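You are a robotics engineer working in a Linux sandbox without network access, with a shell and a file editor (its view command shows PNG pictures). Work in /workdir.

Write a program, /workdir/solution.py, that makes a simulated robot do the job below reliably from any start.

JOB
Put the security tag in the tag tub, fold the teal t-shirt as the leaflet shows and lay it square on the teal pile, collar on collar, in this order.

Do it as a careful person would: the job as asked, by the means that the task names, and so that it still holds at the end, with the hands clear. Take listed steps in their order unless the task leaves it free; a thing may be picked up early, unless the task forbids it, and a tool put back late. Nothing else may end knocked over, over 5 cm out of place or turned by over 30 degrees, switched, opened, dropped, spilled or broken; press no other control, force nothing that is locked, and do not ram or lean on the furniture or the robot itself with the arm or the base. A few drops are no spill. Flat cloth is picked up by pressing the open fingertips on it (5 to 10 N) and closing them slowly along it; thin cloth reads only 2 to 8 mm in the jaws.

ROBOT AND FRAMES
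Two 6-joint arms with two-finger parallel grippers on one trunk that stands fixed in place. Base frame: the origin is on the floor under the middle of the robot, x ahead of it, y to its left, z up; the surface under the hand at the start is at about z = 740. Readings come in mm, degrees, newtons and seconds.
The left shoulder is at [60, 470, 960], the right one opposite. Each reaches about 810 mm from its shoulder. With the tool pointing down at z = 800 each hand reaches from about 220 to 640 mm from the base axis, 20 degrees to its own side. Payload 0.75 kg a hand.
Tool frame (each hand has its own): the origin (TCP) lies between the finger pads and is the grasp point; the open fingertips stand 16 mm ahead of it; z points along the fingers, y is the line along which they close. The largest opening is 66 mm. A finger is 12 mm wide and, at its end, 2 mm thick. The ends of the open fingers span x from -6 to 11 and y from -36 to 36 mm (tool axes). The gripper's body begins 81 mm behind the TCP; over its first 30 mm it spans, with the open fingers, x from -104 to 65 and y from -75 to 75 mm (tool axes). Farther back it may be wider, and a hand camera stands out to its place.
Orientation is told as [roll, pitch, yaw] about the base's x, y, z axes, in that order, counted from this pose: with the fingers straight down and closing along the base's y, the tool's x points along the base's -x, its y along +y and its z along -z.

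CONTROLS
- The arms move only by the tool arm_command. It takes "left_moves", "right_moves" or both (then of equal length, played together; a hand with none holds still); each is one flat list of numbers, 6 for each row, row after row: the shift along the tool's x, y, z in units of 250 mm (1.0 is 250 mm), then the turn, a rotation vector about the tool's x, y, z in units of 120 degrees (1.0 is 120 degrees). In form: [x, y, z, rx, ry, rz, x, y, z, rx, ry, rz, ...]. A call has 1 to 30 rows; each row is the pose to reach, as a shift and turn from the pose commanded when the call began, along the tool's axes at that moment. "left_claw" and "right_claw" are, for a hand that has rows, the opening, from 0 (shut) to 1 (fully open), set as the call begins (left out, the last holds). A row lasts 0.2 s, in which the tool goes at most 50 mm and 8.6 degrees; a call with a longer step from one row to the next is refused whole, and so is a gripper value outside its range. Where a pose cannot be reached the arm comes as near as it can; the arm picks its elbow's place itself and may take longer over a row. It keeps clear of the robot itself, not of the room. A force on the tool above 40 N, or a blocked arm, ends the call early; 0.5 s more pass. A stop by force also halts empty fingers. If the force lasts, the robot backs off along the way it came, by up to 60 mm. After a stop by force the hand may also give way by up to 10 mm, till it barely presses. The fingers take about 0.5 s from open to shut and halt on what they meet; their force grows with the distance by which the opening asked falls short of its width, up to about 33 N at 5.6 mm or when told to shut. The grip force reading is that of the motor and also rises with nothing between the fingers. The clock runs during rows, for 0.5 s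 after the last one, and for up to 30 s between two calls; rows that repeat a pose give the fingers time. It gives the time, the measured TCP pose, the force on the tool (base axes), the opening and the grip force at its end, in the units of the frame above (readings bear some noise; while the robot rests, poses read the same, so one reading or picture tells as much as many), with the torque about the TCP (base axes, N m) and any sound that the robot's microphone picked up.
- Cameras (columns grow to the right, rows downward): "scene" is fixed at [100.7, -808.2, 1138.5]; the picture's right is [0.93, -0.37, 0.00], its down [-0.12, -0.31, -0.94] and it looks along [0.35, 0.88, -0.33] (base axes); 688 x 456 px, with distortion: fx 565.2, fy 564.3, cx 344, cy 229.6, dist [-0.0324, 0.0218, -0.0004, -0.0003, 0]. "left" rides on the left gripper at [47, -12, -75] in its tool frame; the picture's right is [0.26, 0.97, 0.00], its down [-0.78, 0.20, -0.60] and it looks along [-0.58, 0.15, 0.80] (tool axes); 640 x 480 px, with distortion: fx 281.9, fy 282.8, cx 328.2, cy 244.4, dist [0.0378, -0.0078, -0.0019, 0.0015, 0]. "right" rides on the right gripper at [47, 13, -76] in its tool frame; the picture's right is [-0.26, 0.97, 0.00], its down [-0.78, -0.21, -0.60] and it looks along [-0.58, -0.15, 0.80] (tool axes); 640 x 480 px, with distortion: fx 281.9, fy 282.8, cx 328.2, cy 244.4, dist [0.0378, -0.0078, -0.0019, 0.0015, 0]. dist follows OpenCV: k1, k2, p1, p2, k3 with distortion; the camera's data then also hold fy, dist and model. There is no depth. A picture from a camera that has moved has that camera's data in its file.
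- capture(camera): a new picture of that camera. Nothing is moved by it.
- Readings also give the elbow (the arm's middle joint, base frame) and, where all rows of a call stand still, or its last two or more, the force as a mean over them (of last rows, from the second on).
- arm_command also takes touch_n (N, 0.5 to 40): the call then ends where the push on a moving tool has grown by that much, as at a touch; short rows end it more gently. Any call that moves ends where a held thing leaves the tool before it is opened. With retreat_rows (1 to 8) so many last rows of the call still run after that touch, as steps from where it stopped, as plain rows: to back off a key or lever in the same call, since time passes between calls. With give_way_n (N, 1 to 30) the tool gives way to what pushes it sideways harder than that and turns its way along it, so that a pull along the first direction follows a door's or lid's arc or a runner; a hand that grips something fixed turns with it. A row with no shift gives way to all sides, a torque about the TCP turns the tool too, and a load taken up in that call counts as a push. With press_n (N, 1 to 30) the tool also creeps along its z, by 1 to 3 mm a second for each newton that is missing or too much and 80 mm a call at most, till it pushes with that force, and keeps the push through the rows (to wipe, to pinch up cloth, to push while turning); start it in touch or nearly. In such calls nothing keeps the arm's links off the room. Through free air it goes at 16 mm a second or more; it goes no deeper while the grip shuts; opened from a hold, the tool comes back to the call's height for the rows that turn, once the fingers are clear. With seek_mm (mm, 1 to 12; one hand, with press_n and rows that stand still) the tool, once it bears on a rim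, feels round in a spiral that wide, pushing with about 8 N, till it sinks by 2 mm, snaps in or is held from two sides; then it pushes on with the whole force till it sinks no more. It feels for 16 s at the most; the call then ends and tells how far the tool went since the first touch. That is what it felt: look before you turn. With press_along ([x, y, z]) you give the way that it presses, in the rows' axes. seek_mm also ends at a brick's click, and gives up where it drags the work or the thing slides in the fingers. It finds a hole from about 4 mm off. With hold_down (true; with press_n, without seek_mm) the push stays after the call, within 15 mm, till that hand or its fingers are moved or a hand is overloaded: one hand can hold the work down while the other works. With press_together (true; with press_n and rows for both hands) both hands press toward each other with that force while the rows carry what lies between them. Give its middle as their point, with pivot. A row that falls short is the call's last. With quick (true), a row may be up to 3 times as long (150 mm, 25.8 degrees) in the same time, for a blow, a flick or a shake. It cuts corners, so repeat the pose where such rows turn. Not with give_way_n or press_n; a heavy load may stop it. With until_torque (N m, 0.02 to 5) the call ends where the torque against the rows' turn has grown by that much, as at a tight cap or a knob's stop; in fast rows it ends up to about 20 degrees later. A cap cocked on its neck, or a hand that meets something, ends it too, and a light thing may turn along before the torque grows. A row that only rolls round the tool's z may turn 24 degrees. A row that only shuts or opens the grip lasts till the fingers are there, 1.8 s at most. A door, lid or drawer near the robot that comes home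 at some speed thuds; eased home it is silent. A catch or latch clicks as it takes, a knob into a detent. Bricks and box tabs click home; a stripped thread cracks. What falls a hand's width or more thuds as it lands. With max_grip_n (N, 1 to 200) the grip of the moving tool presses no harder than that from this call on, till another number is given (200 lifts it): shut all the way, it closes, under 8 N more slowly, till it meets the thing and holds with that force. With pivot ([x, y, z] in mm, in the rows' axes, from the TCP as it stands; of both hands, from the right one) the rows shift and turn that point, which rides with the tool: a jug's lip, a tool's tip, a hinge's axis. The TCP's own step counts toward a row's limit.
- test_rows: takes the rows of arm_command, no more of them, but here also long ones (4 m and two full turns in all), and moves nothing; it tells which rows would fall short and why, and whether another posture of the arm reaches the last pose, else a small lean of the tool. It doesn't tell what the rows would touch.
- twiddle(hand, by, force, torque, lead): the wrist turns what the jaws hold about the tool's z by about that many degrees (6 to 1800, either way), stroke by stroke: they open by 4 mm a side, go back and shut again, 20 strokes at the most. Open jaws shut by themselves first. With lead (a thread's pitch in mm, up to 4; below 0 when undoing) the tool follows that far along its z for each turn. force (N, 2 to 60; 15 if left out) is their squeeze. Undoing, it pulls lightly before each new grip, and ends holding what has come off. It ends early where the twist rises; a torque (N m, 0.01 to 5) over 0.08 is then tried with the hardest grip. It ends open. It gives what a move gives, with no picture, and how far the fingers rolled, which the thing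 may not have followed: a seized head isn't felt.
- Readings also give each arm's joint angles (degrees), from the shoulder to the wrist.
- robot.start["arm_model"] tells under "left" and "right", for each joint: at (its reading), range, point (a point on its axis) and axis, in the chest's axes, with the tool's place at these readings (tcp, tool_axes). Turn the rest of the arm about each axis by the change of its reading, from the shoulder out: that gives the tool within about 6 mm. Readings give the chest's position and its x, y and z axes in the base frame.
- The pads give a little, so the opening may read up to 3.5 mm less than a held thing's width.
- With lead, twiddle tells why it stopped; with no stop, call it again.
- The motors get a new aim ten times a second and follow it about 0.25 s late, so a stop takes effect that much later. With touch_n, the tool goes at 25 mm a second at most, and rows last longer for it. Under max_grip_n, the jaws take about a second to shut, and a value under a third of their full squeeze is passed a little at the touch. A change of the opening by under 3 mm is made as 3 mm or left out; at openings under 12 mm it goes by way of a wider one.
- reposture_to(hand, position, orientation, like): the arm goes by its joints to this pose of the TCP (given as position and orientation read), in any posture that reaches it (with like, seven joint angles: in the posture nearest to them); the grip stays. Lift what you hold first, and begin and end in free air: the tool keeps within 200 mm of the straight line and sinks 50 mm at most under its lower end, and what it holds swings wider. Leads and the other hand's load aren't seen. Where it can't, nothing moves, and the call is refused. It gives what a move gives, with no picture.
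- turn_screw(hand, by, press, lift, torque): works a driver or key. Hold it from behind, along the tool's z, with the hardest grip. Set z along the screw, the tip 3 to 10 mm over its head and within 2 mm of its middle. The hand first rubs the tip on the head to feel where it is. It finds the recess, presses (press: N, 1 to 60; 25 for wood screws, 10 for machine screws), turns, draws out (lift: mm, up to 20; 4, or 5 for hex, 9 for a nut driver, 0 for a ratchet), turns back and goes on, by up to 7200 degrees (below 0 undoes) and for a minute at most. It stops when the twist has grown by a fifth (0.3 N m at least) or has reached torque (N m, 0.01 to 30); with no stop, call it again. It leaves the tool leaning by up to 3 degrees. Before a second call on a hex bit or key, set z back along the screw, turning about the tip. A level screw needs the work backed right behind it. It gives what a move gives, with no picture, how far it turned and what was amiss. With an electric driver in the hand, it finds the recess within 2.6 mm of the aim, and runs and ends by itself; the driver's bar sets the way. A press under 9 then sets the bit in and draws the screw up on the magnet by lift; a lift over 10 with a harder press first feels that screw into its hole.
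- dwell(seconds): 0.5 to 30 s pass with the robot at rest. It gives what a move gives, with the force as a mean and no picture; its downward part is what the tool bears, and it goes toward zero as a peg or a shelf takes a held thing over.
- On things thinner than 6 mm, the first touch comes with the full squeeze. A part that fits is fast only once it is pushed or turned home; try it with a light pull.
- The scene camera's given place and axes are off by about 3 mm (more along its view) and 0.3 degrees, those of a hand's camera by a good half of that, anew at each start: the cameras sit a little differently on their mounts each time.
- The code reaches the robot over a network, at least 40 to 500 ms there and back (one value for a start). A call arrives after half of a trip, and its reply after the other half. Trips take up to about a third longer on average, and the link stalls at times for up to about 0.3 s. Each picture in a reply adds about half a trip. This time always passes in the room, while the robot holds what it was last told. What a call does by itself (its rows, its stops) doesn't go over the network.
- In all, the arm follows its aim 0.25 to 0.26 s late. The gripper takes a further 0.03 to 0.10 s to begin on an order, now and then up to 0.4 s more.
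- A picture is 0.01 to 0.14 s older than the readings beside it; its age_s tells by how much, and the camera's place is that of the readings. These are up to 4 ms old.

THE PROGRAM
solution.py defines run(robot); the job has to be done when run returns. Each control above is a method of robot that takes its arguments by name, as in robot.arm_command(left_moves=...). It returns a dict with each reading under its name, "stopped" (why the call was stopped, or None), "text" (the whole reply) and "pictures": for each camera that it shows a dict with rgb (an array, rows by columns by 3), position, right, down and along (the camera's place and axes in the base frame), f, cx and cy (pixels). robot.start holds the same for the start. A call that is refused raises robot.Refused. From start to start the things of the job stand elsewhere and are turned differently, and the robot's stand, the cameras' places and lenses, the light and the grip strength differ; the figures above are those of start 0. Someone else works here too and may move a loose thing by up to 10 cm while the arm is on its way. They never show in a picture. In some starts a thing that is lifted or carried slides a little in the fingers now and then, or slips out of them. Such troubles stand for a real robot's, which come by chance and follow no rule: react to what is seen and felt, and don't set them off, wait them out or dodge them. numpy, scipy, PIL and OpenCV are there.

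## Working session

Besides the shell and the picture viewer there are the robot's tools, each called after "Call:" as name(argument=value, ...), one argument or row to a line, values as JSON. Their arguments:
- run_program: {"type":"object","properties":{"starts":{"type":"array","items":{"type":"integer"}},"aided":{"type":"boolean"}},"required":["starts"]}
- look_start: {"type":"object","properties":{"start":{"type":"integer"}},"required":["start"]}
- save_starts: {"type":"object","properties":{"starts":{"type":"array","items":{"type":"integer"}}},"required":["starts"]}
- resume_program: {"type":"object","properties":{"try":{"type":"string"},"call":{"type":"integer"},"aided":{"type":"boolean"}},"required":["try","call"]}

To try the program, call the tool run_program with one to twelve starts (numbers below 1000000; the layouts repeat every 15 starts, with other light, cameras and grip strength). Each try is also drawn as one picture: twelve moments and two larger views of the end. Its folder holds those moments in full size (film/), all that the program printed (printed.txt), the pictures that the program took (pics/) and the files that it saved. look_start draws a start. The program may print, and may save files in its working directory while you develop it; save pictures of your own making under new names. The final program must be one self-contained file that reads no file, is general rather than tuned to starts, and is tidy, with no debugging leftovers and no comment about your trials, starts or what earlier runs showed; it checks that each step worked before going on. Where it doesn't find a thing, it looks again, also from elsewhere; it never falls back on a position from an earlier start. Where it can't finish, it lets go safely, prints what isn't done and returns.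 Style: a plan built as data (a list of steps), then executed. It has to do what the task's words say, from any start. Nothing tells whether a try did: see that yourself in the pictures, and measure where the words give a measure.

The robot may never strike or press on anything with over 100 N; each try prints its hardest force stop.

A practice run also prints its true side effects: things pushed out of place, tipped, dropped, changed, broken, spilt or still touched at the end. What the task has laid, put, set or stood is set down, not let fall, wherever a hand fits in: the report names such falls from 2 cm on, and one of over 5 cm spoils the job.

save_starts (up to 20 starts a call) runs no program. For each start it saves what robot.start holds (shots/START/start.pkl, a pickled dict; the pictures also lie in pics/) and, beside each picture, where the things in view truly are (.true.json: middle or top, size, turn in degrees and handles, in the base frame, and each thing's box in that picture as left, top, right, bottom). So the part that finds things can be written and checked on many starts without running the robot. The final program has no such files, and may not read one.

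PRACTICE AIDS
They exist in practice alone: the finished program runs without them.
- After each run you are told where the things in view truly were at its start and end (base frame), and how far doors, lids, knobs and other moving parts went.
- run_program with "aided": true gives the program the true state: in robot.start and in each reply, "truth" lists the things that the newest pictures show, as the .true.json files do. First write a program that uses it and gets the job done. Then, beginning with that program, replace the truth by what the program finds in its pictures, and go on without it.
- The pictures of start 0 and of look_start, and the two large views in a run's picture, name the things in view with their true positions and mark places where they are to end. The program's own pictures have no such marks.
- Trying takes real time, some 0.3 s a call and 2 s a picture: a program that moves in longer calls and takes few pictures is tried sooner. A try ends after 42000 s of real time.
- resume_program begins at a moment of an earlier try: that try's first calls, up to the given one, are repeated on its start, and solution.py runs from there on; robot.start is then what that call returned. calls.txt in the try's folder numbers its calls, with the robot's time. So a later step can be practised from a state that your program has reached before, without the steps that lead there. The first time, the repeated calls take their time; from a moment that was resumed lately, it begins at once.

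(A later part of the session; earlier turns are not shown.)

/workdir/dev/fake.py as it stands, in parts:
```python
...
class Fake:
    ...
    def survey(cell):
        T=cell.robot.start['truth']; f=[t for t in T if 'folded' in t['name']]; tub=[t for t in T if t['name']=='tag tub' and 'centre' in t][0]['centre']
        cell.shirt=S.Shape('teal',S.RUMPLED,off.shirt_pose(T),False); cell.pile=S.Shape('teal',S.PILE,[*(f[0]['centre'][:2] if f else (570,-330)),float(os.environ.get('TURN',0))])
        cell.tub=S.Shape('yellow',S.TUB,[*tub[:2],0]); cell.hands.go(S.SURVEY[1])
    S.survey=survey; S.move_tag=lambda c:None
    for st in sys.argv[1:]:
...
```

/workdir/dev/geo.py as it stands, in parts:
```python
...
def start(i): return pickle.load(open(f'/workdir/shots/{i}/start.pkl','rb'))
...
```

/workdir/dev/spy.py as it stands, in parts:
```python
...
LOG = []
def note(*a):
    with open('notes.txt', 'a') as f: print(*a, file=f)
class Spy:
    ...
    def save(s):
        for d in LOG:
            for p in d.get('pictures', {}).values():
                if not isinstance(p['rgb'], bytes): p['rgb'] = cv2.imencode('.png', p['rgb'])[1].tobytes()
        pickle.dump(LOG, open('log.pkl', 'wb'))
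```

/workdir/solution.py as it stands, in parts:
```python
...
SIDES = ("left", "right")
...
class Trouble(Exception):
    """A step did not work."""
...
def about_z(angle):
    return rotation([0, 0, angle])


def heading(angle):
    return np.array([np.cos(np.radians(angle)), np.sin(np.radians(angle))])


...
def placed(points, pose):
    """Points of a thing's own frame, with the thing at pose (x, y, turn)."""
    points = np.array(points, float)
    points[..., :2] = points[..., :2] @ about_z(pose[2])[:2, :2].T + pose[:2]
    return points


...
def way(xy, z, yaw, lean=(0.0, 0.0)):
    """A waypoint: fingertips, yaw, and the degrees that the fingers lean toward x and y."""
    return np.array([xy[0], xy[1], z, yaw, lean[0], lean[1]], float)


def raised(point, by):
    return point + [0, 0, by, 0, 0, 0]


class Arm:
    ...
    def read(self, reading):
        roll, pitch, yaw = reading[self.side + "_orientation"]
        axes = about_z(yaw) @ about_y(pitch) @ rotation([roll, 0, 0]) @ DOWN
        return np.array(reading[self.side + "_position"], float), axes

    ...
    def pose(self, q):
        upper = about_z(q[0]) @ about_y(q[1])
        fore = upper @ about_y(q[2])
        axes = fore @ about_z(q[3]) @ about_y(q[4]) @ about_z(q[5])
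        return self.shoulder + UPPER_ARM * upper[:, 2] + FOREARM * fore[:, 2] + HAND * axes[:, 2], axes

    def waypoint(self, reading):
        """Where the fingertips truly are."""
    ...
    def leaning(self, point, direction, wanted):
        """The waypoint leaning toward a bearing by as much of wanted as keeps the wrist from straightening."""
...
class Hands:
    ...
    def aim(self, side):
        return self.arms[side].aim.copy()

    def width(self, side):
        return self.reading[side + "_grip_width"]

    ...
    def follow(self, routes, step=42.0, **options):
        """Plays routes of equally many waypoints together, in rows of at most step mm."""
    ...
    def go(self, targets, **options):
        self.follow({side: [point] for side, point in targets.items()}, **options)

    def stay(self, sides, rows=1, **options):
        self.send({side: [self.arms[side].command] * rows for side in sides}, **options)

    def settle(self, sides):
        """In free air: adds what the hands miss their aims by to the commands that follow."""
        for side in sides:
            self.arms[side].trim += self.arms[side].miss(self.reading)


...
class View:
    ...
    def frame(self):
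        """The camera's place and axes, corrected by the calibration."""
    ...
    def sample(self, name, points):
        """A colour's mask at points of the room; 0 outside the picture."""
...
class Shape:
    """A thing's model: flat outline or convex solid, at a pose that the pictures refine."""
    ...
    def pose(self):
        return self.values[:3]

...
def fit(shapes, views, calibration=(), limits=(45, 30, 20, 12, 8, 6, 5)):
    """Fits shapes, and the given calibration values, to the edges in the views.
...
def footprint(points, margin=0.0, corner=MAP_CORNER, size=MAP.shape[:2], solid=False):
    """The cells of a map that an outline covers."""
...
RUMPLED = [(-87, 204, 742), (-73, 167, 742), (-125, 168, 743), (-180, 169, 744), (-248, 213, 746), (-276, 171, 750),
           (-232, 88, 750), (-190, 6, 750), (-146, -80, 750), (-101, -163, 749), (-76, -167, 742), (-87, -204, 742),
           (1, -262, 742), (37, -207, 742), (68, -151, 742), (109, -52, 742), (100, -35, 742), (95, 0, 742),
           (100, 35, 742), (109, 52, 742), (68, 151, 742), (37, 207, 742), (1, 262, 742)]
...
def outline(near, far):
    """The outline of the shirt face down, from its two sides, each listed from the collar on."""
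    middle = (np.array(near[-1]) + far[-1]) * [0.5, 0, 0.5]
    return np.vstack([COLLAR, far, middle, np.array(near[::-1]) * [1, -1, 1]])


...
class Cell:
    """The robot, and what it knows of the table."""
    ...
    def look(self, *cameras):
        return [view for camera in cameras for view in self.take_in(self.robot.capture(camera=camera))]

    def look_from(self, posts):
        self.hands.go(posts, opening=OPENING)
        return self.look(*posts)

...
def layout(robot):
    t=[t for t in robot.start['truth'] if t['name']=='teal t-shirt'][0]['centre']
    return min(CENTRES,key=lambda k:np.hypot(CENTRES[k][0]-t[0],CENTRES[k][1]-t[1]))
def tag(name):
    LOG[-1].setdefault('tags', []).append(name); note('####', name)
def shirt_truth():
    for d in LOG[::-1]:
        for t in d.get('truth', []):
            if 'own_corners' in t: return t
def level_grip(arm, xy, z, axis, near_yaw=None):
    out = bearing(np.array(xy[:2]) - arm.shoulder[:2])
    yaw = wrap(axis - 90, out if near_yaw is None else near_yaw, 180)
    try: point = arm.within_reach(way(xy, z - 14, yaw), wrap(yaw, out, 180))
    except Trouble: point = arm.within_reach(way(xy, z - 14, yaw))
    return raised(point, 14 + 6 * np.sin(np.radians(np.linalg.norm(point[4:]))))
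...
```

```bash
cd /workdir/dev; cat > x1.py <<'E'

FINE = np.stack(np.meshgrid(np.arange(140, 780, 2.0), np.arange(-640, 700, 2.0)), -1)

def silhouette(cell, views, z):
    """The shirt's outline on the table, as points."""
    points = np.dstack([FINE, np.full(FINE.shape[:2], z)]); votes = 0
    for view in views:
        eye = view.frame()[0]; pile = cell.pile.points()
        shadow = eye[:2] + (pile[:, :2] - eye[:2]) * ((eye[2] - z) / (eye[2] - pile[:, 2:]))
        clear = 1 - footprint((shadow - FINE[0, 0]) * 2, 24, 0, FINE.shape[:2], True)
        votes = votes + view.sample("teal", points) * clear - view.sample("table", points)
    cells = cv2.morphologyEx((cv2.GaussianBlur(votes, (0, 0), 1.0) > 0.3).astype(np.uint8), cv2.MORPH_CLOSE, np.ones((5, 5)))
    contour = max(cv2.findContours(cells, cv2.RETR_EXTERNAL, cv2.CHAIN_APPROX_NONE)[0], key=cv2.contourArea)
    out = FINE[0, 0] + 2.0 * contour[:, 0]
    LOG[-1]['contour'] = out
    return out

def own(points, pose):
    return (np.asarray(points)[..., :2] - pose[:2]) @ about_z(pose[2])[:2, :2]

def farthest(points, direction):
    reach = points @ heading(direction)
    return points[reach > reach.max() - 2].mean(axis=0)

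def border(points, direction, low, high):
    """How far the points reach toward a bearing, within a band across it."""
    along, across = own(points, [0, 0, direction]).T
    steps = np.arange(low, high, 4.0)
    return np.median([along[np.abs(across - s) <= 2].max() for s in steps if (np.abs(across - s) <= 2).any()])

def box(points, turn):
    """Middle, turn, length and width of a roughly oblong outline."""
    for _ in range(3):
        p = own(points, [0, 0, turn]); low, high = np.percentile(p, [3, 97], axis=0); mid = (low + high) / 2; half = (high - low) / 2; p = p - mid
        ends = [(border(p, 90, -b, -a), -border(p, -90, a, b)) for a, b in (np.array([-.8, -.3]) * half[0], np.array([.2, .7]) * half[0])]
        centre = np.mean(ends, axis=1); front, back = border(p, 0, -.7 * half[1], .7 * half[1]), -border(p, 180, -.7 * half[1], .7 * half[1])
        middle = placed(mid + [(front + back) / 2, centre.mean()], [0, 0, turn])
        turn = turn + np.degrees(np.arctan2(centre[1] - centre[0], half[0]))
    return np.r_[middle, turn], front - back, -np.diff(ends, axis=1).ravel()

def view_shirt(cell, name, x, ys, z=745):
    views = cell.look_from({'left': way((x, ys[0]), 1090, 0), 'right': way((x, ys[1]), 1090, 0)})
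    cell.look('scene'); tag('ov ' + name)
    return silhouette(cell, views, z)

def firm(arm, point):
    """The waypoint that presses the fingertips on the spot with about 10 N."""
    return raised(point, -np.clip(2 + (np.linalg.norm(point[:2] - arm.shoulder[:2]) - 300) / 35, 3, 12))

def press_on(cell, spots, opening):
    H = cell.hands
    H.follow({s: [raised(p, 65), raised(p, 20)] for s, p in spots.items()}, opening=opening); H.settle(spots)
    aims = {s: firm(cell.arms[s], p) for s, p in spots.items()}
    H.go(aims, step=12)
    short = {s: spots[s][2] - cell.arms[s].waypoint(H.reading)[2] for s in spots}; note('   short', short)
    if max(short.values()) > 3:
        for s in spots: cell.arms[s].trim[2] -= np.clip(short[s], 0, 5)
        H.go(aims, step=12)

def grasp(cell, grips, opening, lift=22):
    H = cell.hands
    press_on(cell, grips, opening); cell.look(*grips); tag('before')
    H.stay(grips, opening=0)
    H.go({s: raised(g, lift) for s, g in grips.items()}, step=20)
    return min(H.width(s) for s in grips) > 0.8

def drag(cell, spots, start, goal, z, axis=90, opening=66):
    H = cell.hands
    def at(pose, near): return {s: level_grip(cell.arms[s], placed(p, pose), z, pose[2] + axis, near.get(s)) for s, p in spots.items()}
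    mid = at((start + goal) / 2, {}); near = {s: p[3] for s, p in mid.items()}
    press_on(cell, at(start, near), opening)
    path = [at(start + t * (goal - start), near) for t in np.linspace(0, 1, 7)[1:]]
    H.follow({s: [firm(cell.arms[s], p[s]) for p in path] for s in spots}, step=16)
    H.go({s: raised(p, 70) for s, p in path[-1].items()}, step=25)

def stroke(cell, ways, z, length=48, opening=20):
    H = cell.hands
    H.stay(ways, opening=opening)
    at = lambda s, d, zz: np.r_[H.aim(s)[:2] + d * heading(ways[s]), zz, H.aim(s)[3:]]
    H.follow({s: [at(s, 14, z[s]), at(s, length, z[s]), at(s, length + 5, z[s] + 70)] for s in ways}, step=15)

def swing(start, crease, end, shares, rise=.85):
    r = np.linalg.norm(end[:2] - crease[:2])
    return [np.r_[crease[:2] + (end[:2] - crease[:2]) * -np.cos(np.pi * t), max(745 + rise * r * np.sin(np.pi * t), end[2] * (t > .5)), start[3:] + t * (end[3:] - start[3:])] for t in shares] + [end]
E
cat > e8.py <<'E'
# tension, shoulder (depth, opening), lay drag, hem width, hem grip (opening, tilt), packet grip (opening, tilt)
VARS={0:(8,(12,44),45,160,(40,0),(66,0)),1:(0,(12,44),45,160,(56,0),(50,15)),2:(16,(12,44),45,175,(40,0),(50,0)),3:(8,(18,36),45,160,(48,12),(66,15)),
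      4:(8,(12,56),20,175,(56,0),(66,0)),5:(8,(18,48),70,160,(40,0),(50,0)),6:(16,(18,44),20,160,(56,0),(66,15)),7:(0,(18,44),70,185,(48,0),(50,15)),
      8:(8,(12,44),70,160,(48,12),(66,0)),9:(16,(12,36),70,150,(48,0),(50,0)),12:(8,(12,44),45,150,(40,0),(66,15)),13:(24,(14,44),45,175,(48,12),(50,15))}
def run(robot):
    robot = Spy(robot); cell = Cell(robot); H = robot.hands = cell.hands; L, R = cell.arms['left'], cell.arms['right']
    try:
        k = layout(robot); tension, (sd, so), laydrag, hemw, (ho, ht), (po, pt) = VARS[k]; note('VAR', k, VARS[k])
        survey(cell); note('   pile', cell.pile.pose)
        Q = np.array([405., 35, -15])
        drag(cell, {'right': (-85, -130), 'left': (-60, 130)}, cell.shirt.pose.copy(), Q, 745, 0)
        views = cell.look_from({'left': way((330, 250), 1050, 0), 'right': way((330, -120), 1050, 0)}); tag('ov drag')
        shirt = Shape('teal', RUMPLED, Q, False); fit([shirt], views, limits=(40, 30, 20, 12, 8, 5)); P = shirt.pose; note('   shirt', P, shirt.support, placed((26, 26), P), shirt_truth()['own_corners'][1])
        g = level_grip(L, placed(np.array([26, 26]) + 24 * heading(146) + 20 * heading(-124), P), 746, P[2] + 146, -139)
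        if not grasp(cell, {'left': g}, 34): raise Trouble('corner')
        H.follow({'left': [way(placed((-40, 10), P), 835, g[3]), way(placed((-125, 25), P), 860, g[3] + 25)]}, step=30)
        views = cell.look_from({'right': way(placed((150, -92), P), 880, 165)})
        top = Shape('teal', RUMPLED[11:20], P, False); fit([top], views, limits=(20, 12, 8, 5)); P = top.pose; note('   shoulder', P, top.support)
        g = level_grip(R, placed((92 - sd, -94), P), 742, P[2] + 90, 165)
        if not grasp(cell, {'right': g}, so): raise Trouble('shoulder')
        ys = -165 + 17 + sd; dy = 92 - sd + 315 + tension; vr = 94 - so / 2; hang = 262 + vr; up = 126 - vr; xe = 597 - so / 2
        def both(x, z): return {'right': way((x, ys), z, 90), 'left': way((x, ys + dy), z + up, -90)}
        def route_of(*pts): return {h: [p[h] for p in pts] for h in SIDES}
        x0 = xe - hang - laydrag
        H.follow(route_of({'right': way((440, -120), 900, 140), 'left': way((330, 170), 960, -100)}, both(350, 1060), both(x0, 740 + hang + 22)), step=35)
        H.settle(SIDES); cell.look('scene', 'left', 'right'); tag('hang')
        H.follow(route_of(both(x0, 740 + hang + 5), both(x0 + 30 + laydrag, 740 + hang - 22), both(xe - 130, 740 + 150), both(xe - 25, 740 + 42)), step=22)
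        cell.look('scene'); tag('laid')
        P = np.array([597 - 94., -165 + 109, -90.]); crease = placed((-315, hemw / 2), P); r = 126 - hemw / 2
        end = way(crease - [r - 8, 0], 754, -90, (12, 0))
        H.follow({'right': [way((xe - 8, ys), 765, 90), way((xe - 2, ys), 758, 90), way((xe - 2, ys), 758, 90)], 'left': [way(crease + [12, tension], 740 + r + 8, -90), way(crease + [-r / 2, tension / 2], 740 + r * .8, -90, (6, 0)), end]}, step=15)
        stroke(cell, {'left': 180}, {'left': 749})
        stroke(cell, {'right': 0}, {'right': 754}, 32, 24)
        pts = view_shirt(cell, 'half', 300, (230, -90))
        p = own(pts, P); far = [border(p, 90, -70, -20), border(p, 90, 260, 310)]; note('   far', far)
        turn = np.degrees(np.arctan2((far[0] - 94) - (far[1] - hemw / 2), 330)); P = np.r_[placed((0, far[0] - 94), P), P[2] + turn]; p = own(pts, P)
        tip, corner = farthest(p, -85), farthest(p, -135); neck, hem = p[:, 0].max(), -border(p, 180, -80, 80); note('   half', P, 'tip', tip, 'corner', corner, 'neck', neck, 'hem', hem)
        tip, hold = placed(tip, P), np.array([corner[0] + 20, -border(p, -90, corner[0] + 12, corner[0] + 30)])
        grips = {'right': level_grip(R, tip + 15 * heading(P[2] + 100), 742, P[2] + 100, 90), 'left': level_grip(L, placed(hold + [0, 15], P), 742, P[2] + 90, -90)}
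        if not grasp(cell, grips, 40): raise Trouble('near side')
        routes = {}
        for h, u, v, z in (('right', own(tip, P)[0], own(tip, P)[1], 758), ('left', *hold, 754)):
            vc = -(94 + (hemw / 2 - 94) * (92 - u) / 427); r = vc - v - 35
            end = way(placed((u - (8 if h == 'left' else 0), vc + r - 8), P), z, grips[h][3]); routes[h] = swing(grips[h], placed((u, vc), P), end, (.2, .35, .5, .65, .8, .9))
        H.follow(routes, step=20)
        stroke(cell, {h: P[2] + 90 for h in SIDES}, {'left': 750, 'right': 753})
        pts = view_shirt(cell, 'strip', 420, (230, -90), 748)
        P, length, widths = box(pts, P[2]); note('   strip', P, length, widths); p = own(pts, P)
        hem, neck = -border(p, 180, -25, 25), p[:, 0].max(); d = heading(P[2]); hold = ho - 7
        g = way(placed((hem - 7 + ho / 2, 0), P), 746, P[2] + 90, ht * d)
        if not grasp(cell, {'left': g}, ho, 15): raise Trouble('hem')
        pull = 170; shift = -(pull + ho / 2) * d; start = g - np.r_[pull * d, 0, 0, 0, 0]
        H.go({'left': raised(start, 15)}, step=22); cell.look('scene'); tag('pulled')
        crease = placed((neck - 225, 0), P) + shift; r = neck - 225 - hem - hold
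        end = way(crease + (r - 15) * d, 770, g[3]); pts = swing(start, crease, end, (.15, .3, .4, .5, .6, .7, .8, .9))
        H.follow({'left': pts[:4]}, step=25); cell.look('scene', 'right'); tag('hem up')
        H.follow({'left': pts[4:]}, step=20); cell.look('scene'); tag('hem down')
        stroke(cell, {'left': P[2]}, {'left': 763}, hold + 12, 24)
        pts = view_shirt(cell, 'packet', 420, (280, 20), 752)
        P, length, widths = box(pts, P[2]); note('   packet', P, length, widths)
        H.go({'right': way((380, -250), 1070, 0)})
        Q = np.array([425., 10, -10])
        drag(cell, {'left': (0, 0)}, P, Q, 753, 0)
        pts = view_shirt(cell, 'turned', 320, (160, -130), 752)
        P, length, widths = box(pts, Q[2]); note('   packet', P, length, widths); d = heading(P[2])
        H.go({'left': way((330, 330), 900, -90, (0, -40))})
        g = way(placed((-length / 2 - 7 + po / 2, 0), P), 742 + po / 2 * np.sin(np.radians(pt)) + 3 * (pt == 0), P[2] + 90, pt * d)
        if not grasp(cell, {'right': g}, po, 30): raise Trouble('packet')
        H.follow({'right': [way(g[:2] + 25 * d, 840, g[3]), way(g[:2] + 150 * d, 960, g[3]), way(g[:2] + 160 * d, 1070, g[3])]}, step=25)
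        cell.look('scene'); tag('packet up')
        pile = cell.pile.pose; yaw = g[3] + pile[2] - P[2] - 180; hold = po - 7 - 10; hang = length + 8 - hold
        def at(u, up, lean): return R.leaning(way(placed((u, 0), pile), 802 + up, yaw), pile[2], lean)
        H.follow({'right': [way((480, -150), 1070, (yaw + g[3]) / 2), at(135, hang + 30, 0)]}, step=30); H.settle(['right']); cell.look('scene'); tag('over pile')
        H.follow({'right': [at(135, hang + 5, 0), at(85, hang - 22, 10), at(-115 + hold + 55, 80, 20), at(-115 + hold + 10, 36, 30)]}, step=18); cell.look('scene'); tag('on pile')
        H.stay(['right'], opening=50)
        H.follow({'right': [at(-115 + hold - 30, 40, 30), at(-115 + hold - 55, 48, 30), at(-115 + hold - 55, 130, 10)]}, step=20)
        H.go({'right': way(placed((-100, 0), pile), 1080, pile[2])}, opening=66); cell.look('right', 'scene'); tag('ov end')
        H.go({'right': way(placed((0, 200), pile), 900, pile[2] - 90)}); cell.look('right'); tag('side')
    except Trouble as e: note('TROUBLE', e)
    except robot.Refused as e: note('REFUSED', e)
    finally: robot.save()
E
cat > b.sh <<'E'
#!/bin/sh
cd /workdir/dev; cat p[0-9].py spy.py x[0-9].py $1.py > ../solution.py
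E
./b.sh e8
python - <<'E'
import re
s=open('fake.py').read()
s=s.replace("    S.survey=survey;","""    def poly(P,pose):
        P=S.placed(np.array(P,float)[:,:2],pose); return np.vstack([np.linspace(a,b,int(np.linalg.norm(b-a)/2)+2) for a,b in zip(P,np.roll(P,-1,0))])
    def view_shirt(cell,name,x,ys,z=0):
        cell.look_from({'left': S.way((x, ys[0]), 1090, 0), 'right': S.way((x, ys[1]), 1090, 0)})
        return poly(*{'half':(S.outline(S.OPEN_SIDE,S.FOLDED_SIDE),[503,-56,-90]),'strip':(S.outline(S.FOLDED_SIDE,S.FOLDED_SIDE),[503,-56,-90]),
         'packet':(S.outline(S.PACKET_SIDE,S.PACKET_SIDE),[503,134,-90]),'turned':(S.outline(S.PACKET_SIDE,S.PACKET_SIDE),[425,10,-10])}[name])
    S.view_shirt=view_shirt
    S.survey=survey;""")
open('fake.py','w').write(s)
E
python fake.py 0 1 2 3 4 5 6 7 8 9 12 13 2>&1 | tail -50; grep -v " t=\|capture\|SHIRT\|short" /tmp/fk/notes.txt
```

```text
0 cpu 1.0 []  97 t=158.6 w=
1 cpu 1.0 []  97 t=157.2 w=
2 cpu 1.0 []  97 t=158.2 w=
3 cpu 1.0 []  97 t=157.0 w=
4 cpu 1.0 []  97 t=158.2 w=
5 cpu 1.0 []  97 t=157.6 w=
6 cpu 1.0 []  97 t=158.0 w=
7 cpu 1.0 []  97 t=159.2 w=
8 cpu 1.1 []  97 t=158.4 w=
9 cpu 1.0 []  97 t=158.2 w=
12 cpu 1.0 []  97 t=157.2 w=
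13 cpu 1.1 []  97 t=158.0 w=
VAR 13 (24, (14, 44), 45, 175, (48, 12), (50, 15))
   pile [ 460. -386.    0.]
#### ov drag
   shirt [405.  35. -15.] 0.0 [436.8  53.4] [510.0, 47.0, 747.0]
#### before
   shoulder [405.  35. -15.] 0.0
#### before
#### hang
#### laid
   far [np.float64(94.0), np.float64(94.0)]
   half [503.  -56.  -91.1] tip [   6.  -261.2] corner [-331.1 -174.1] neck 110.0029055460905 hem -335.1278625843581
#### before
   strip [503.   61.5 -90. ] 434.99999635363315 [188. 188.]
#### before
#### pulled
#### hem up
#### hem down
   packet [503. 144. -90.] 219.98189328322414 [183.5 188. ]
   packet [415.2  11.8 -10. ] 219.98189328322576 [183.5 188. ]
#### before
#### packet up
#### over pile
#### on pile
#### ov end
#### side
```

```bash
cd /workdir && ls dev && wc -l dev/*.py solution.py && cat dev/p0.py dev/p1.py
```

```text
b.sh
ba0.pkl
ba0.py
ba1.py
c1.py
c2.py
c3.pkl
c3.py
c4.py
camerr.py
col.py
e1.py
e2.py
e3.py
e4.py
e5.py
e6.py
e7.py
e8.py
fake.py
geo.py
k1.npy
k1.py
k2.py
kin.py
lag.py
lag2.py
lib0.py
m0.png
m1.png
m2.png
m3.png
m4.png
mont.py
o.py
o2.py
o3.py
off.py
p0.py
p1.py
p2.py
p3.py
p4.py
q1.py
q2.py
q3.py
q4.py
q5.py
r1.py
r2.py
r3.py
r4.py
r5.py
r6.py
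r7.py
seg.py
sheet.py
spy.py
t1.py
tpl.py
tr.py
x0.py
x1.py
y.png
z.png
z.py
    53 dev/ba0.py
    40 dev/ba1.py
    22 dev/c1.py
    10 dev/c2.py
    31 dev/c3.py
    11 dev/c4.py
    19 dev/camerr.py
    15 dev/col.py
    34 dev/e1.py
    26 dev/e2.py
    27 dev/e3.py
    20 dev/e4.py
    63 dev/e5.py
   215 dev/e6.py
    63 dev/e7.py
    81 dev/e8.py
    55 dev/fake.py
    20 dev/geo.py
    18 dev/k1.py
     4 dev/k2.py
    29 dev/kin.py
    24 dev/lag.py
    14 dev/lag2.py
   104 dev/lib0.py
    14 dev/mont.py
    15 dev/o.py
    14 dev/o2.py
    16 dev/o3.py
    76 dev/off.py
    11 dev/p0.py
   221 dev/p1.py
   213 dev/p2.py
    32 dev/p3.py
   102 dev/p4.py
     7 dev/q1.py
    15 dev/q2.py
     6 dev/q3.py
    10 dev/q4.py
    12 dev/q5.py
     8 dev/r1.py
    11 dev/r2.py
     7 dev/r3.py
    12 dev/r4.py
    13 dev/r5.py
    14 dev/r6.py
     9 dev/r7.py
    30 dev/seg.py
    17 dev/sheet.py
    30 dev/spy.py
    13 dev/t1.py
     5 dev/tpl.py
    13 dev/tr.py
    45 dev/x0.py
    84 dev/x1.py
    11 dev/z.py
   819 solution.py
  2903 total
"""Puts the security tag in its tub, folds the teal t-shirt and lays it on the teal pile."""
import cv2
import numpy as np
from scipy.linalg import block_diag

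SIDES = ("left", "right")
TABLE = 740.0


class Trouble(Exception):
    """A step did not work."""


# ---------------------------------------------------------------- geometry

def rotation(vector):
    """Matrix of a rotation vector given in degrees."""
    return cv2.Rodrigues(np.radians(np.asarray(vector, float)))[0]


def rotation_vector(matrix):
    return np.degrees(cv2.Rodrigues(matrix)[0].ravel())


def about_y(angle):
    return rotation([0, angle, 0])


def about_z(angle):
    return rotation([0, 0, angle])


def heading(angle):
    return np.array([np.cos(np.radians(angle)), np.sin(np.radians(angle))])


def bearing(vector):
    return np.degrees(np.arctan2(vector[1], vector[0]))


def wrap(angle, middle=0.0, period=360.0):
    """The equivalent of an angle that is nearest to middle."""
    return (angle - middle + period / 2) % period - period / 2 + middle


def placed(points, pose):
    """Points of a thing's own frame, with the thing at pose (x, y, turn)."""
    points = np.array(points, float)
    points[..., :2] = points[..., :2] @ about_z(pose[2])[:2, :2].T + pose[:2]
    return points


# ---------------------------------------------------------------- arms

DOWN = np.diag([-1.0, 1.0, -1.0])
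UPPER_ARM, FOREARM, HAND, FINGERTIP, OPENING = 305.9, 300.0, 200.0, 16.0, 66.0
JOINT_FRICTION = np.array([0.2, 0.5, 0.5, 0.1, 0.15, 0.27])  # degrees that each joint trails by


def way(xy, z, yaw, lean=(0.0, 0.0)):
    """A waypoint: fingertips, yaw, and the degrees that the fingers lean toward x and y."""
    return np.array([xy[0], xy[1], z, yaw, lean[0], lean[1]], float)


def raised(point, by):
    return point + [0, 0, by, 0, 0, 0]


class Arm:
    """Kinematics of one arm, and what has been learnt about its errors."""

    def __init__(self, side, reading):
        self.side = side
        self.shoulder = np.array([60.0, 470.0 if side == "left" else -470.0, 960.0])
        self.offsets = np.zeros(6)  # true joint angles less those read
        self.play = np.zeros(6)  # from -1 to 1: the way that each joint last moved
        self.trim = np.zeros(6)  # shift and turn added to every command
        self.command = self.read(reading)
        self.aim = self.waypoint(reading)
        self.angles = self.joints(*self.command)

    def read(self, reading):
        roll, pitch, yaw = reading[self.side + "_orientation"]
        axes = about_z(yaw) @ about_y(pitch) @ rotation([roll, 0, 0]) @ DOWN
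        return np.array(reading[self.side + "_position"], float), axes

    def joints(self, position, axes):
        wrist = position - HAND * axes[:, 2] - self.shoulder
        span = np.linalg.norm(wrist)
        slope = np.arctan2(np.hypot(*wrist[:2]), wrist[2])
        corner = [np.arccos(min(1.0, (a * a + span * span - b * b) / (2 * a * span)))
                  for a, b in ((UPPER_ARM, FOREARM), (FOREARM, UPPER_ARM))]
        upper, fore = np.degrees([slope - corner[0], slope + corner[1]])
        m = (about_z(bearing(wrist)) @ about_y(fore)).T @ axes
        return np.array([bearing(wrist), upper, fore - upper, bearing(m[:2, 2]),
                         np.degrees(np.arccos(np.clip(m[2, 2], -1, 1))), bearing([-m[2, 0], m[2, 1]])])

    def pose(self, q):
        upper = about_z(q[0]) @ about_y(q[1])
        fore = upper @ about_y(q[2])
        axes = fore @ about_z(q[3]) @ about_y(q[4]) @ about_z(q[5])
        return self.shoulder + UPPER_ARM * upper[:, 2] + FOREARM * fore[:, 2] + HAND * axes[:, 2], axes

    def waypoint(self, reading):
        """Where the fingertips truly are."""
        position, axes = self.pose(self.joints(*self.read(reading)) + self.offsets)
        fingers = axes[:, 2]
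        lean = heading(bearing(fingers)) * np.degrees(np.arccos(np.clip(-fingers[2], -1, 1)))
        upright = rotation([-lean[1], lean[0], 0]) @ axes
        tip = position + FINGERTIP * fingers
        yaw = wrap(bearing(-upright[:2, 0]), bearing(tip - self.shoulder))
        return way(tip, tip[2], yaw, lean)

    def angles_at(self, point):
        """Joint readings that put the fingertips at a waypoint."""
        axes = rotation([point[5], -point[4], 0]) @ about_z(point[3]) @ DOWN
        return self.joints(point[:3] - FINGERTIP * axes[:, 2], axes) - self.offsets

    def offsets_prior(self):
        """Inverse covariance of the offsets: they turn the hand by degrees, yet shift it by little."""
        q = self.angles_at(way((400, self.shoulder[1] / 2), TABLE + 40, 0))
        shifts = np.array([self.pose(q + change)[0] - self.pose(q)[0] for change in np.eye(6)])
        return np.diag(np.array([1.0, 0.7, 0.7, 2.5, 2.0, 2.5]) ** -2) + shifts @ shifts.T / 2.5 ** 2

    def reaches(self, point):
        q = self.angles_at(point)
        return q[1] < 78 and q[2] > 24 and q[4] < 122

    def within_reach(self, point, direction=None):
        """The waypoint with the least lean added, outward if not told, that the arm needs."""
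        if self.reaches(point):
            return point
        if direction is None:
            direction = bearing(point[:3] - self.shoulder)
        lean = np.r_[0, 0, 0, 0, heading(direction)]
        enough = next((t for t in range(6, 61, 6) if self.reaches(point + t * lean)), None)
        if enough is None:
            raise Trouble(f"the {self.side} hand cannot reach {point[:3].round()}")
        for step in (3.0, 1.5, 0.75, 0.4):
            if self.reaches(point + (enough - step) * lean):
                enough -= step
        return point + enough * lean

    def leaning(self, point, direction, wanted):
        """The waypoint leaning toward a bearing by as much of wanted as keeps the wrist from straightening."""
        step = np.r_[0, 0, 0, 0, heading(direction)]
        for _ in range(int(wanted)):
            q = self.angles_at(point + step)
            if q[4] < 22 or abs(q[3]) > 80:
                break
            point = point + step
        return point

    def lead(self, point):
        """The pose to command next so that the arm, for all its friction, gets to a waypoint."""
        q = self.angles_at(self.within_reach(point))
        self.play = np.clip(self.play + (q - self.angles) / 0.15, -1, 1)
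        self.angles, self.aim = q, point
        position, axes = self.pose(q + JOINT_FRICTION * self.play)
        return position + self.trim[:3], rotation(self.trim[3:]) @ axes

    def rows(self, poses):
        """The poses as rows of one call."""
        (position, axes), self.command = self.command, poses[-1]
        return [float(value) for p, a in poses
                for value in np.r_[axes.T @ (p - position) / 250, rotation_vector(axes.T @ a) / 120]]

    def miss(self, reading):
        """Shift and turn from where the hand rests to where it should."""
        (position, axes), (wanted, wanted_axes) = self.read(reading), self.pose(self.angles)
        return np.r_[wanted - position, rotation_vector(wanted_axes @ axes.T)]

    def resume(self, reading):
        """Takes the place where a call left the hand as the one that was commanded."""
        self.angles = self.joints(*self.read(reading))
        self.command = self.lead(self.waypoint(reading))


class Hands:
    """Moves both arms through waypoints."""

    def __init__(self, robot):
        self.robot = robot
        self.reading = dict(robot.start)
        self.arms = {side: Arm(side, robot.start) for side in SIDES}

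    def aim(self, side):
        return self.arms[side].aim.copy()

    def width(self, side):
        return self.reading[side + "_grip_width"]

    def send(self, paths, opening=None, **options):
        for side, poses in paths.items():
            options[side + "_moves"] = self.arms[side].rows(poses)
            if opening is not None:
                options[side + "_claw"] = (opening[side] if isinstance(opening, dict) else opening) / OPENING
        reply = self.robot.arm_command(**options)
        self.reading.update(reply)
        cut_short = reply["stopped"] or ("out of reach" in reply["text"] and "a pose is out of reach")
        if cut_short:
            for side in paths:
                self.arms[side].resume(reply)
            raise Trouble(f"a move ended early: {cut_short}")

    def follow(self, routes, step=42.0, **options):
        """Plays routes of equally many waypoints together, in rows of at most step mm."""
        legs = np.array([[self.arms[side].aim, *points] for side, points in routes.items()])
        change = np.diff(legs, axis=1)
        cuts = np.maximum(np.linalg.norm(change[..., :3], axis=2) / 5, np.linalg.norm(change[..., 3:], axis=2)).max(axis=0)
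        fine = [legs[:, leg] + share * change[:, leg]
                for leg, count in enumerate(cuts) for share in np.linspace(0, 1, int(count) + 2)[1:]]
        poses = [[self.arms[side].lead(point) for side, point in zip(routes, points)] for points in fine]
        rows = [[self.arms[side].command for side in routes]]
        for now, after in zip(poses, poses[1:]):
            if any(np.linalg.norm(p - q) > step or np.linalg.norm(rotation_vector(a.T @ b)) > 8
                   for (p, a), (q, b) in zip(rows[-1], after)):
                rows.append(now)
        rows.append(poses[-1])
        for first in range(1, len(rows), 30):
            self.send(dict(zip(routes, zip(*rows[first:first + 30]))), **options)

    def go(self, targets, **options):
        self.follow({side: [point] for side, point in targets.items()}, **options)

    def stay(self, sides, rows=1, **options):
        self.send({side: [self.arms[side].command] * rows for side in sides}, **options)

    def settle(self, sides):
        """In free air: adds what the hands miss their aims by to the commands that follow."""
        for side in sides:
            self.arms[side].trim += self.arms[side].miss(self.reading)
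```

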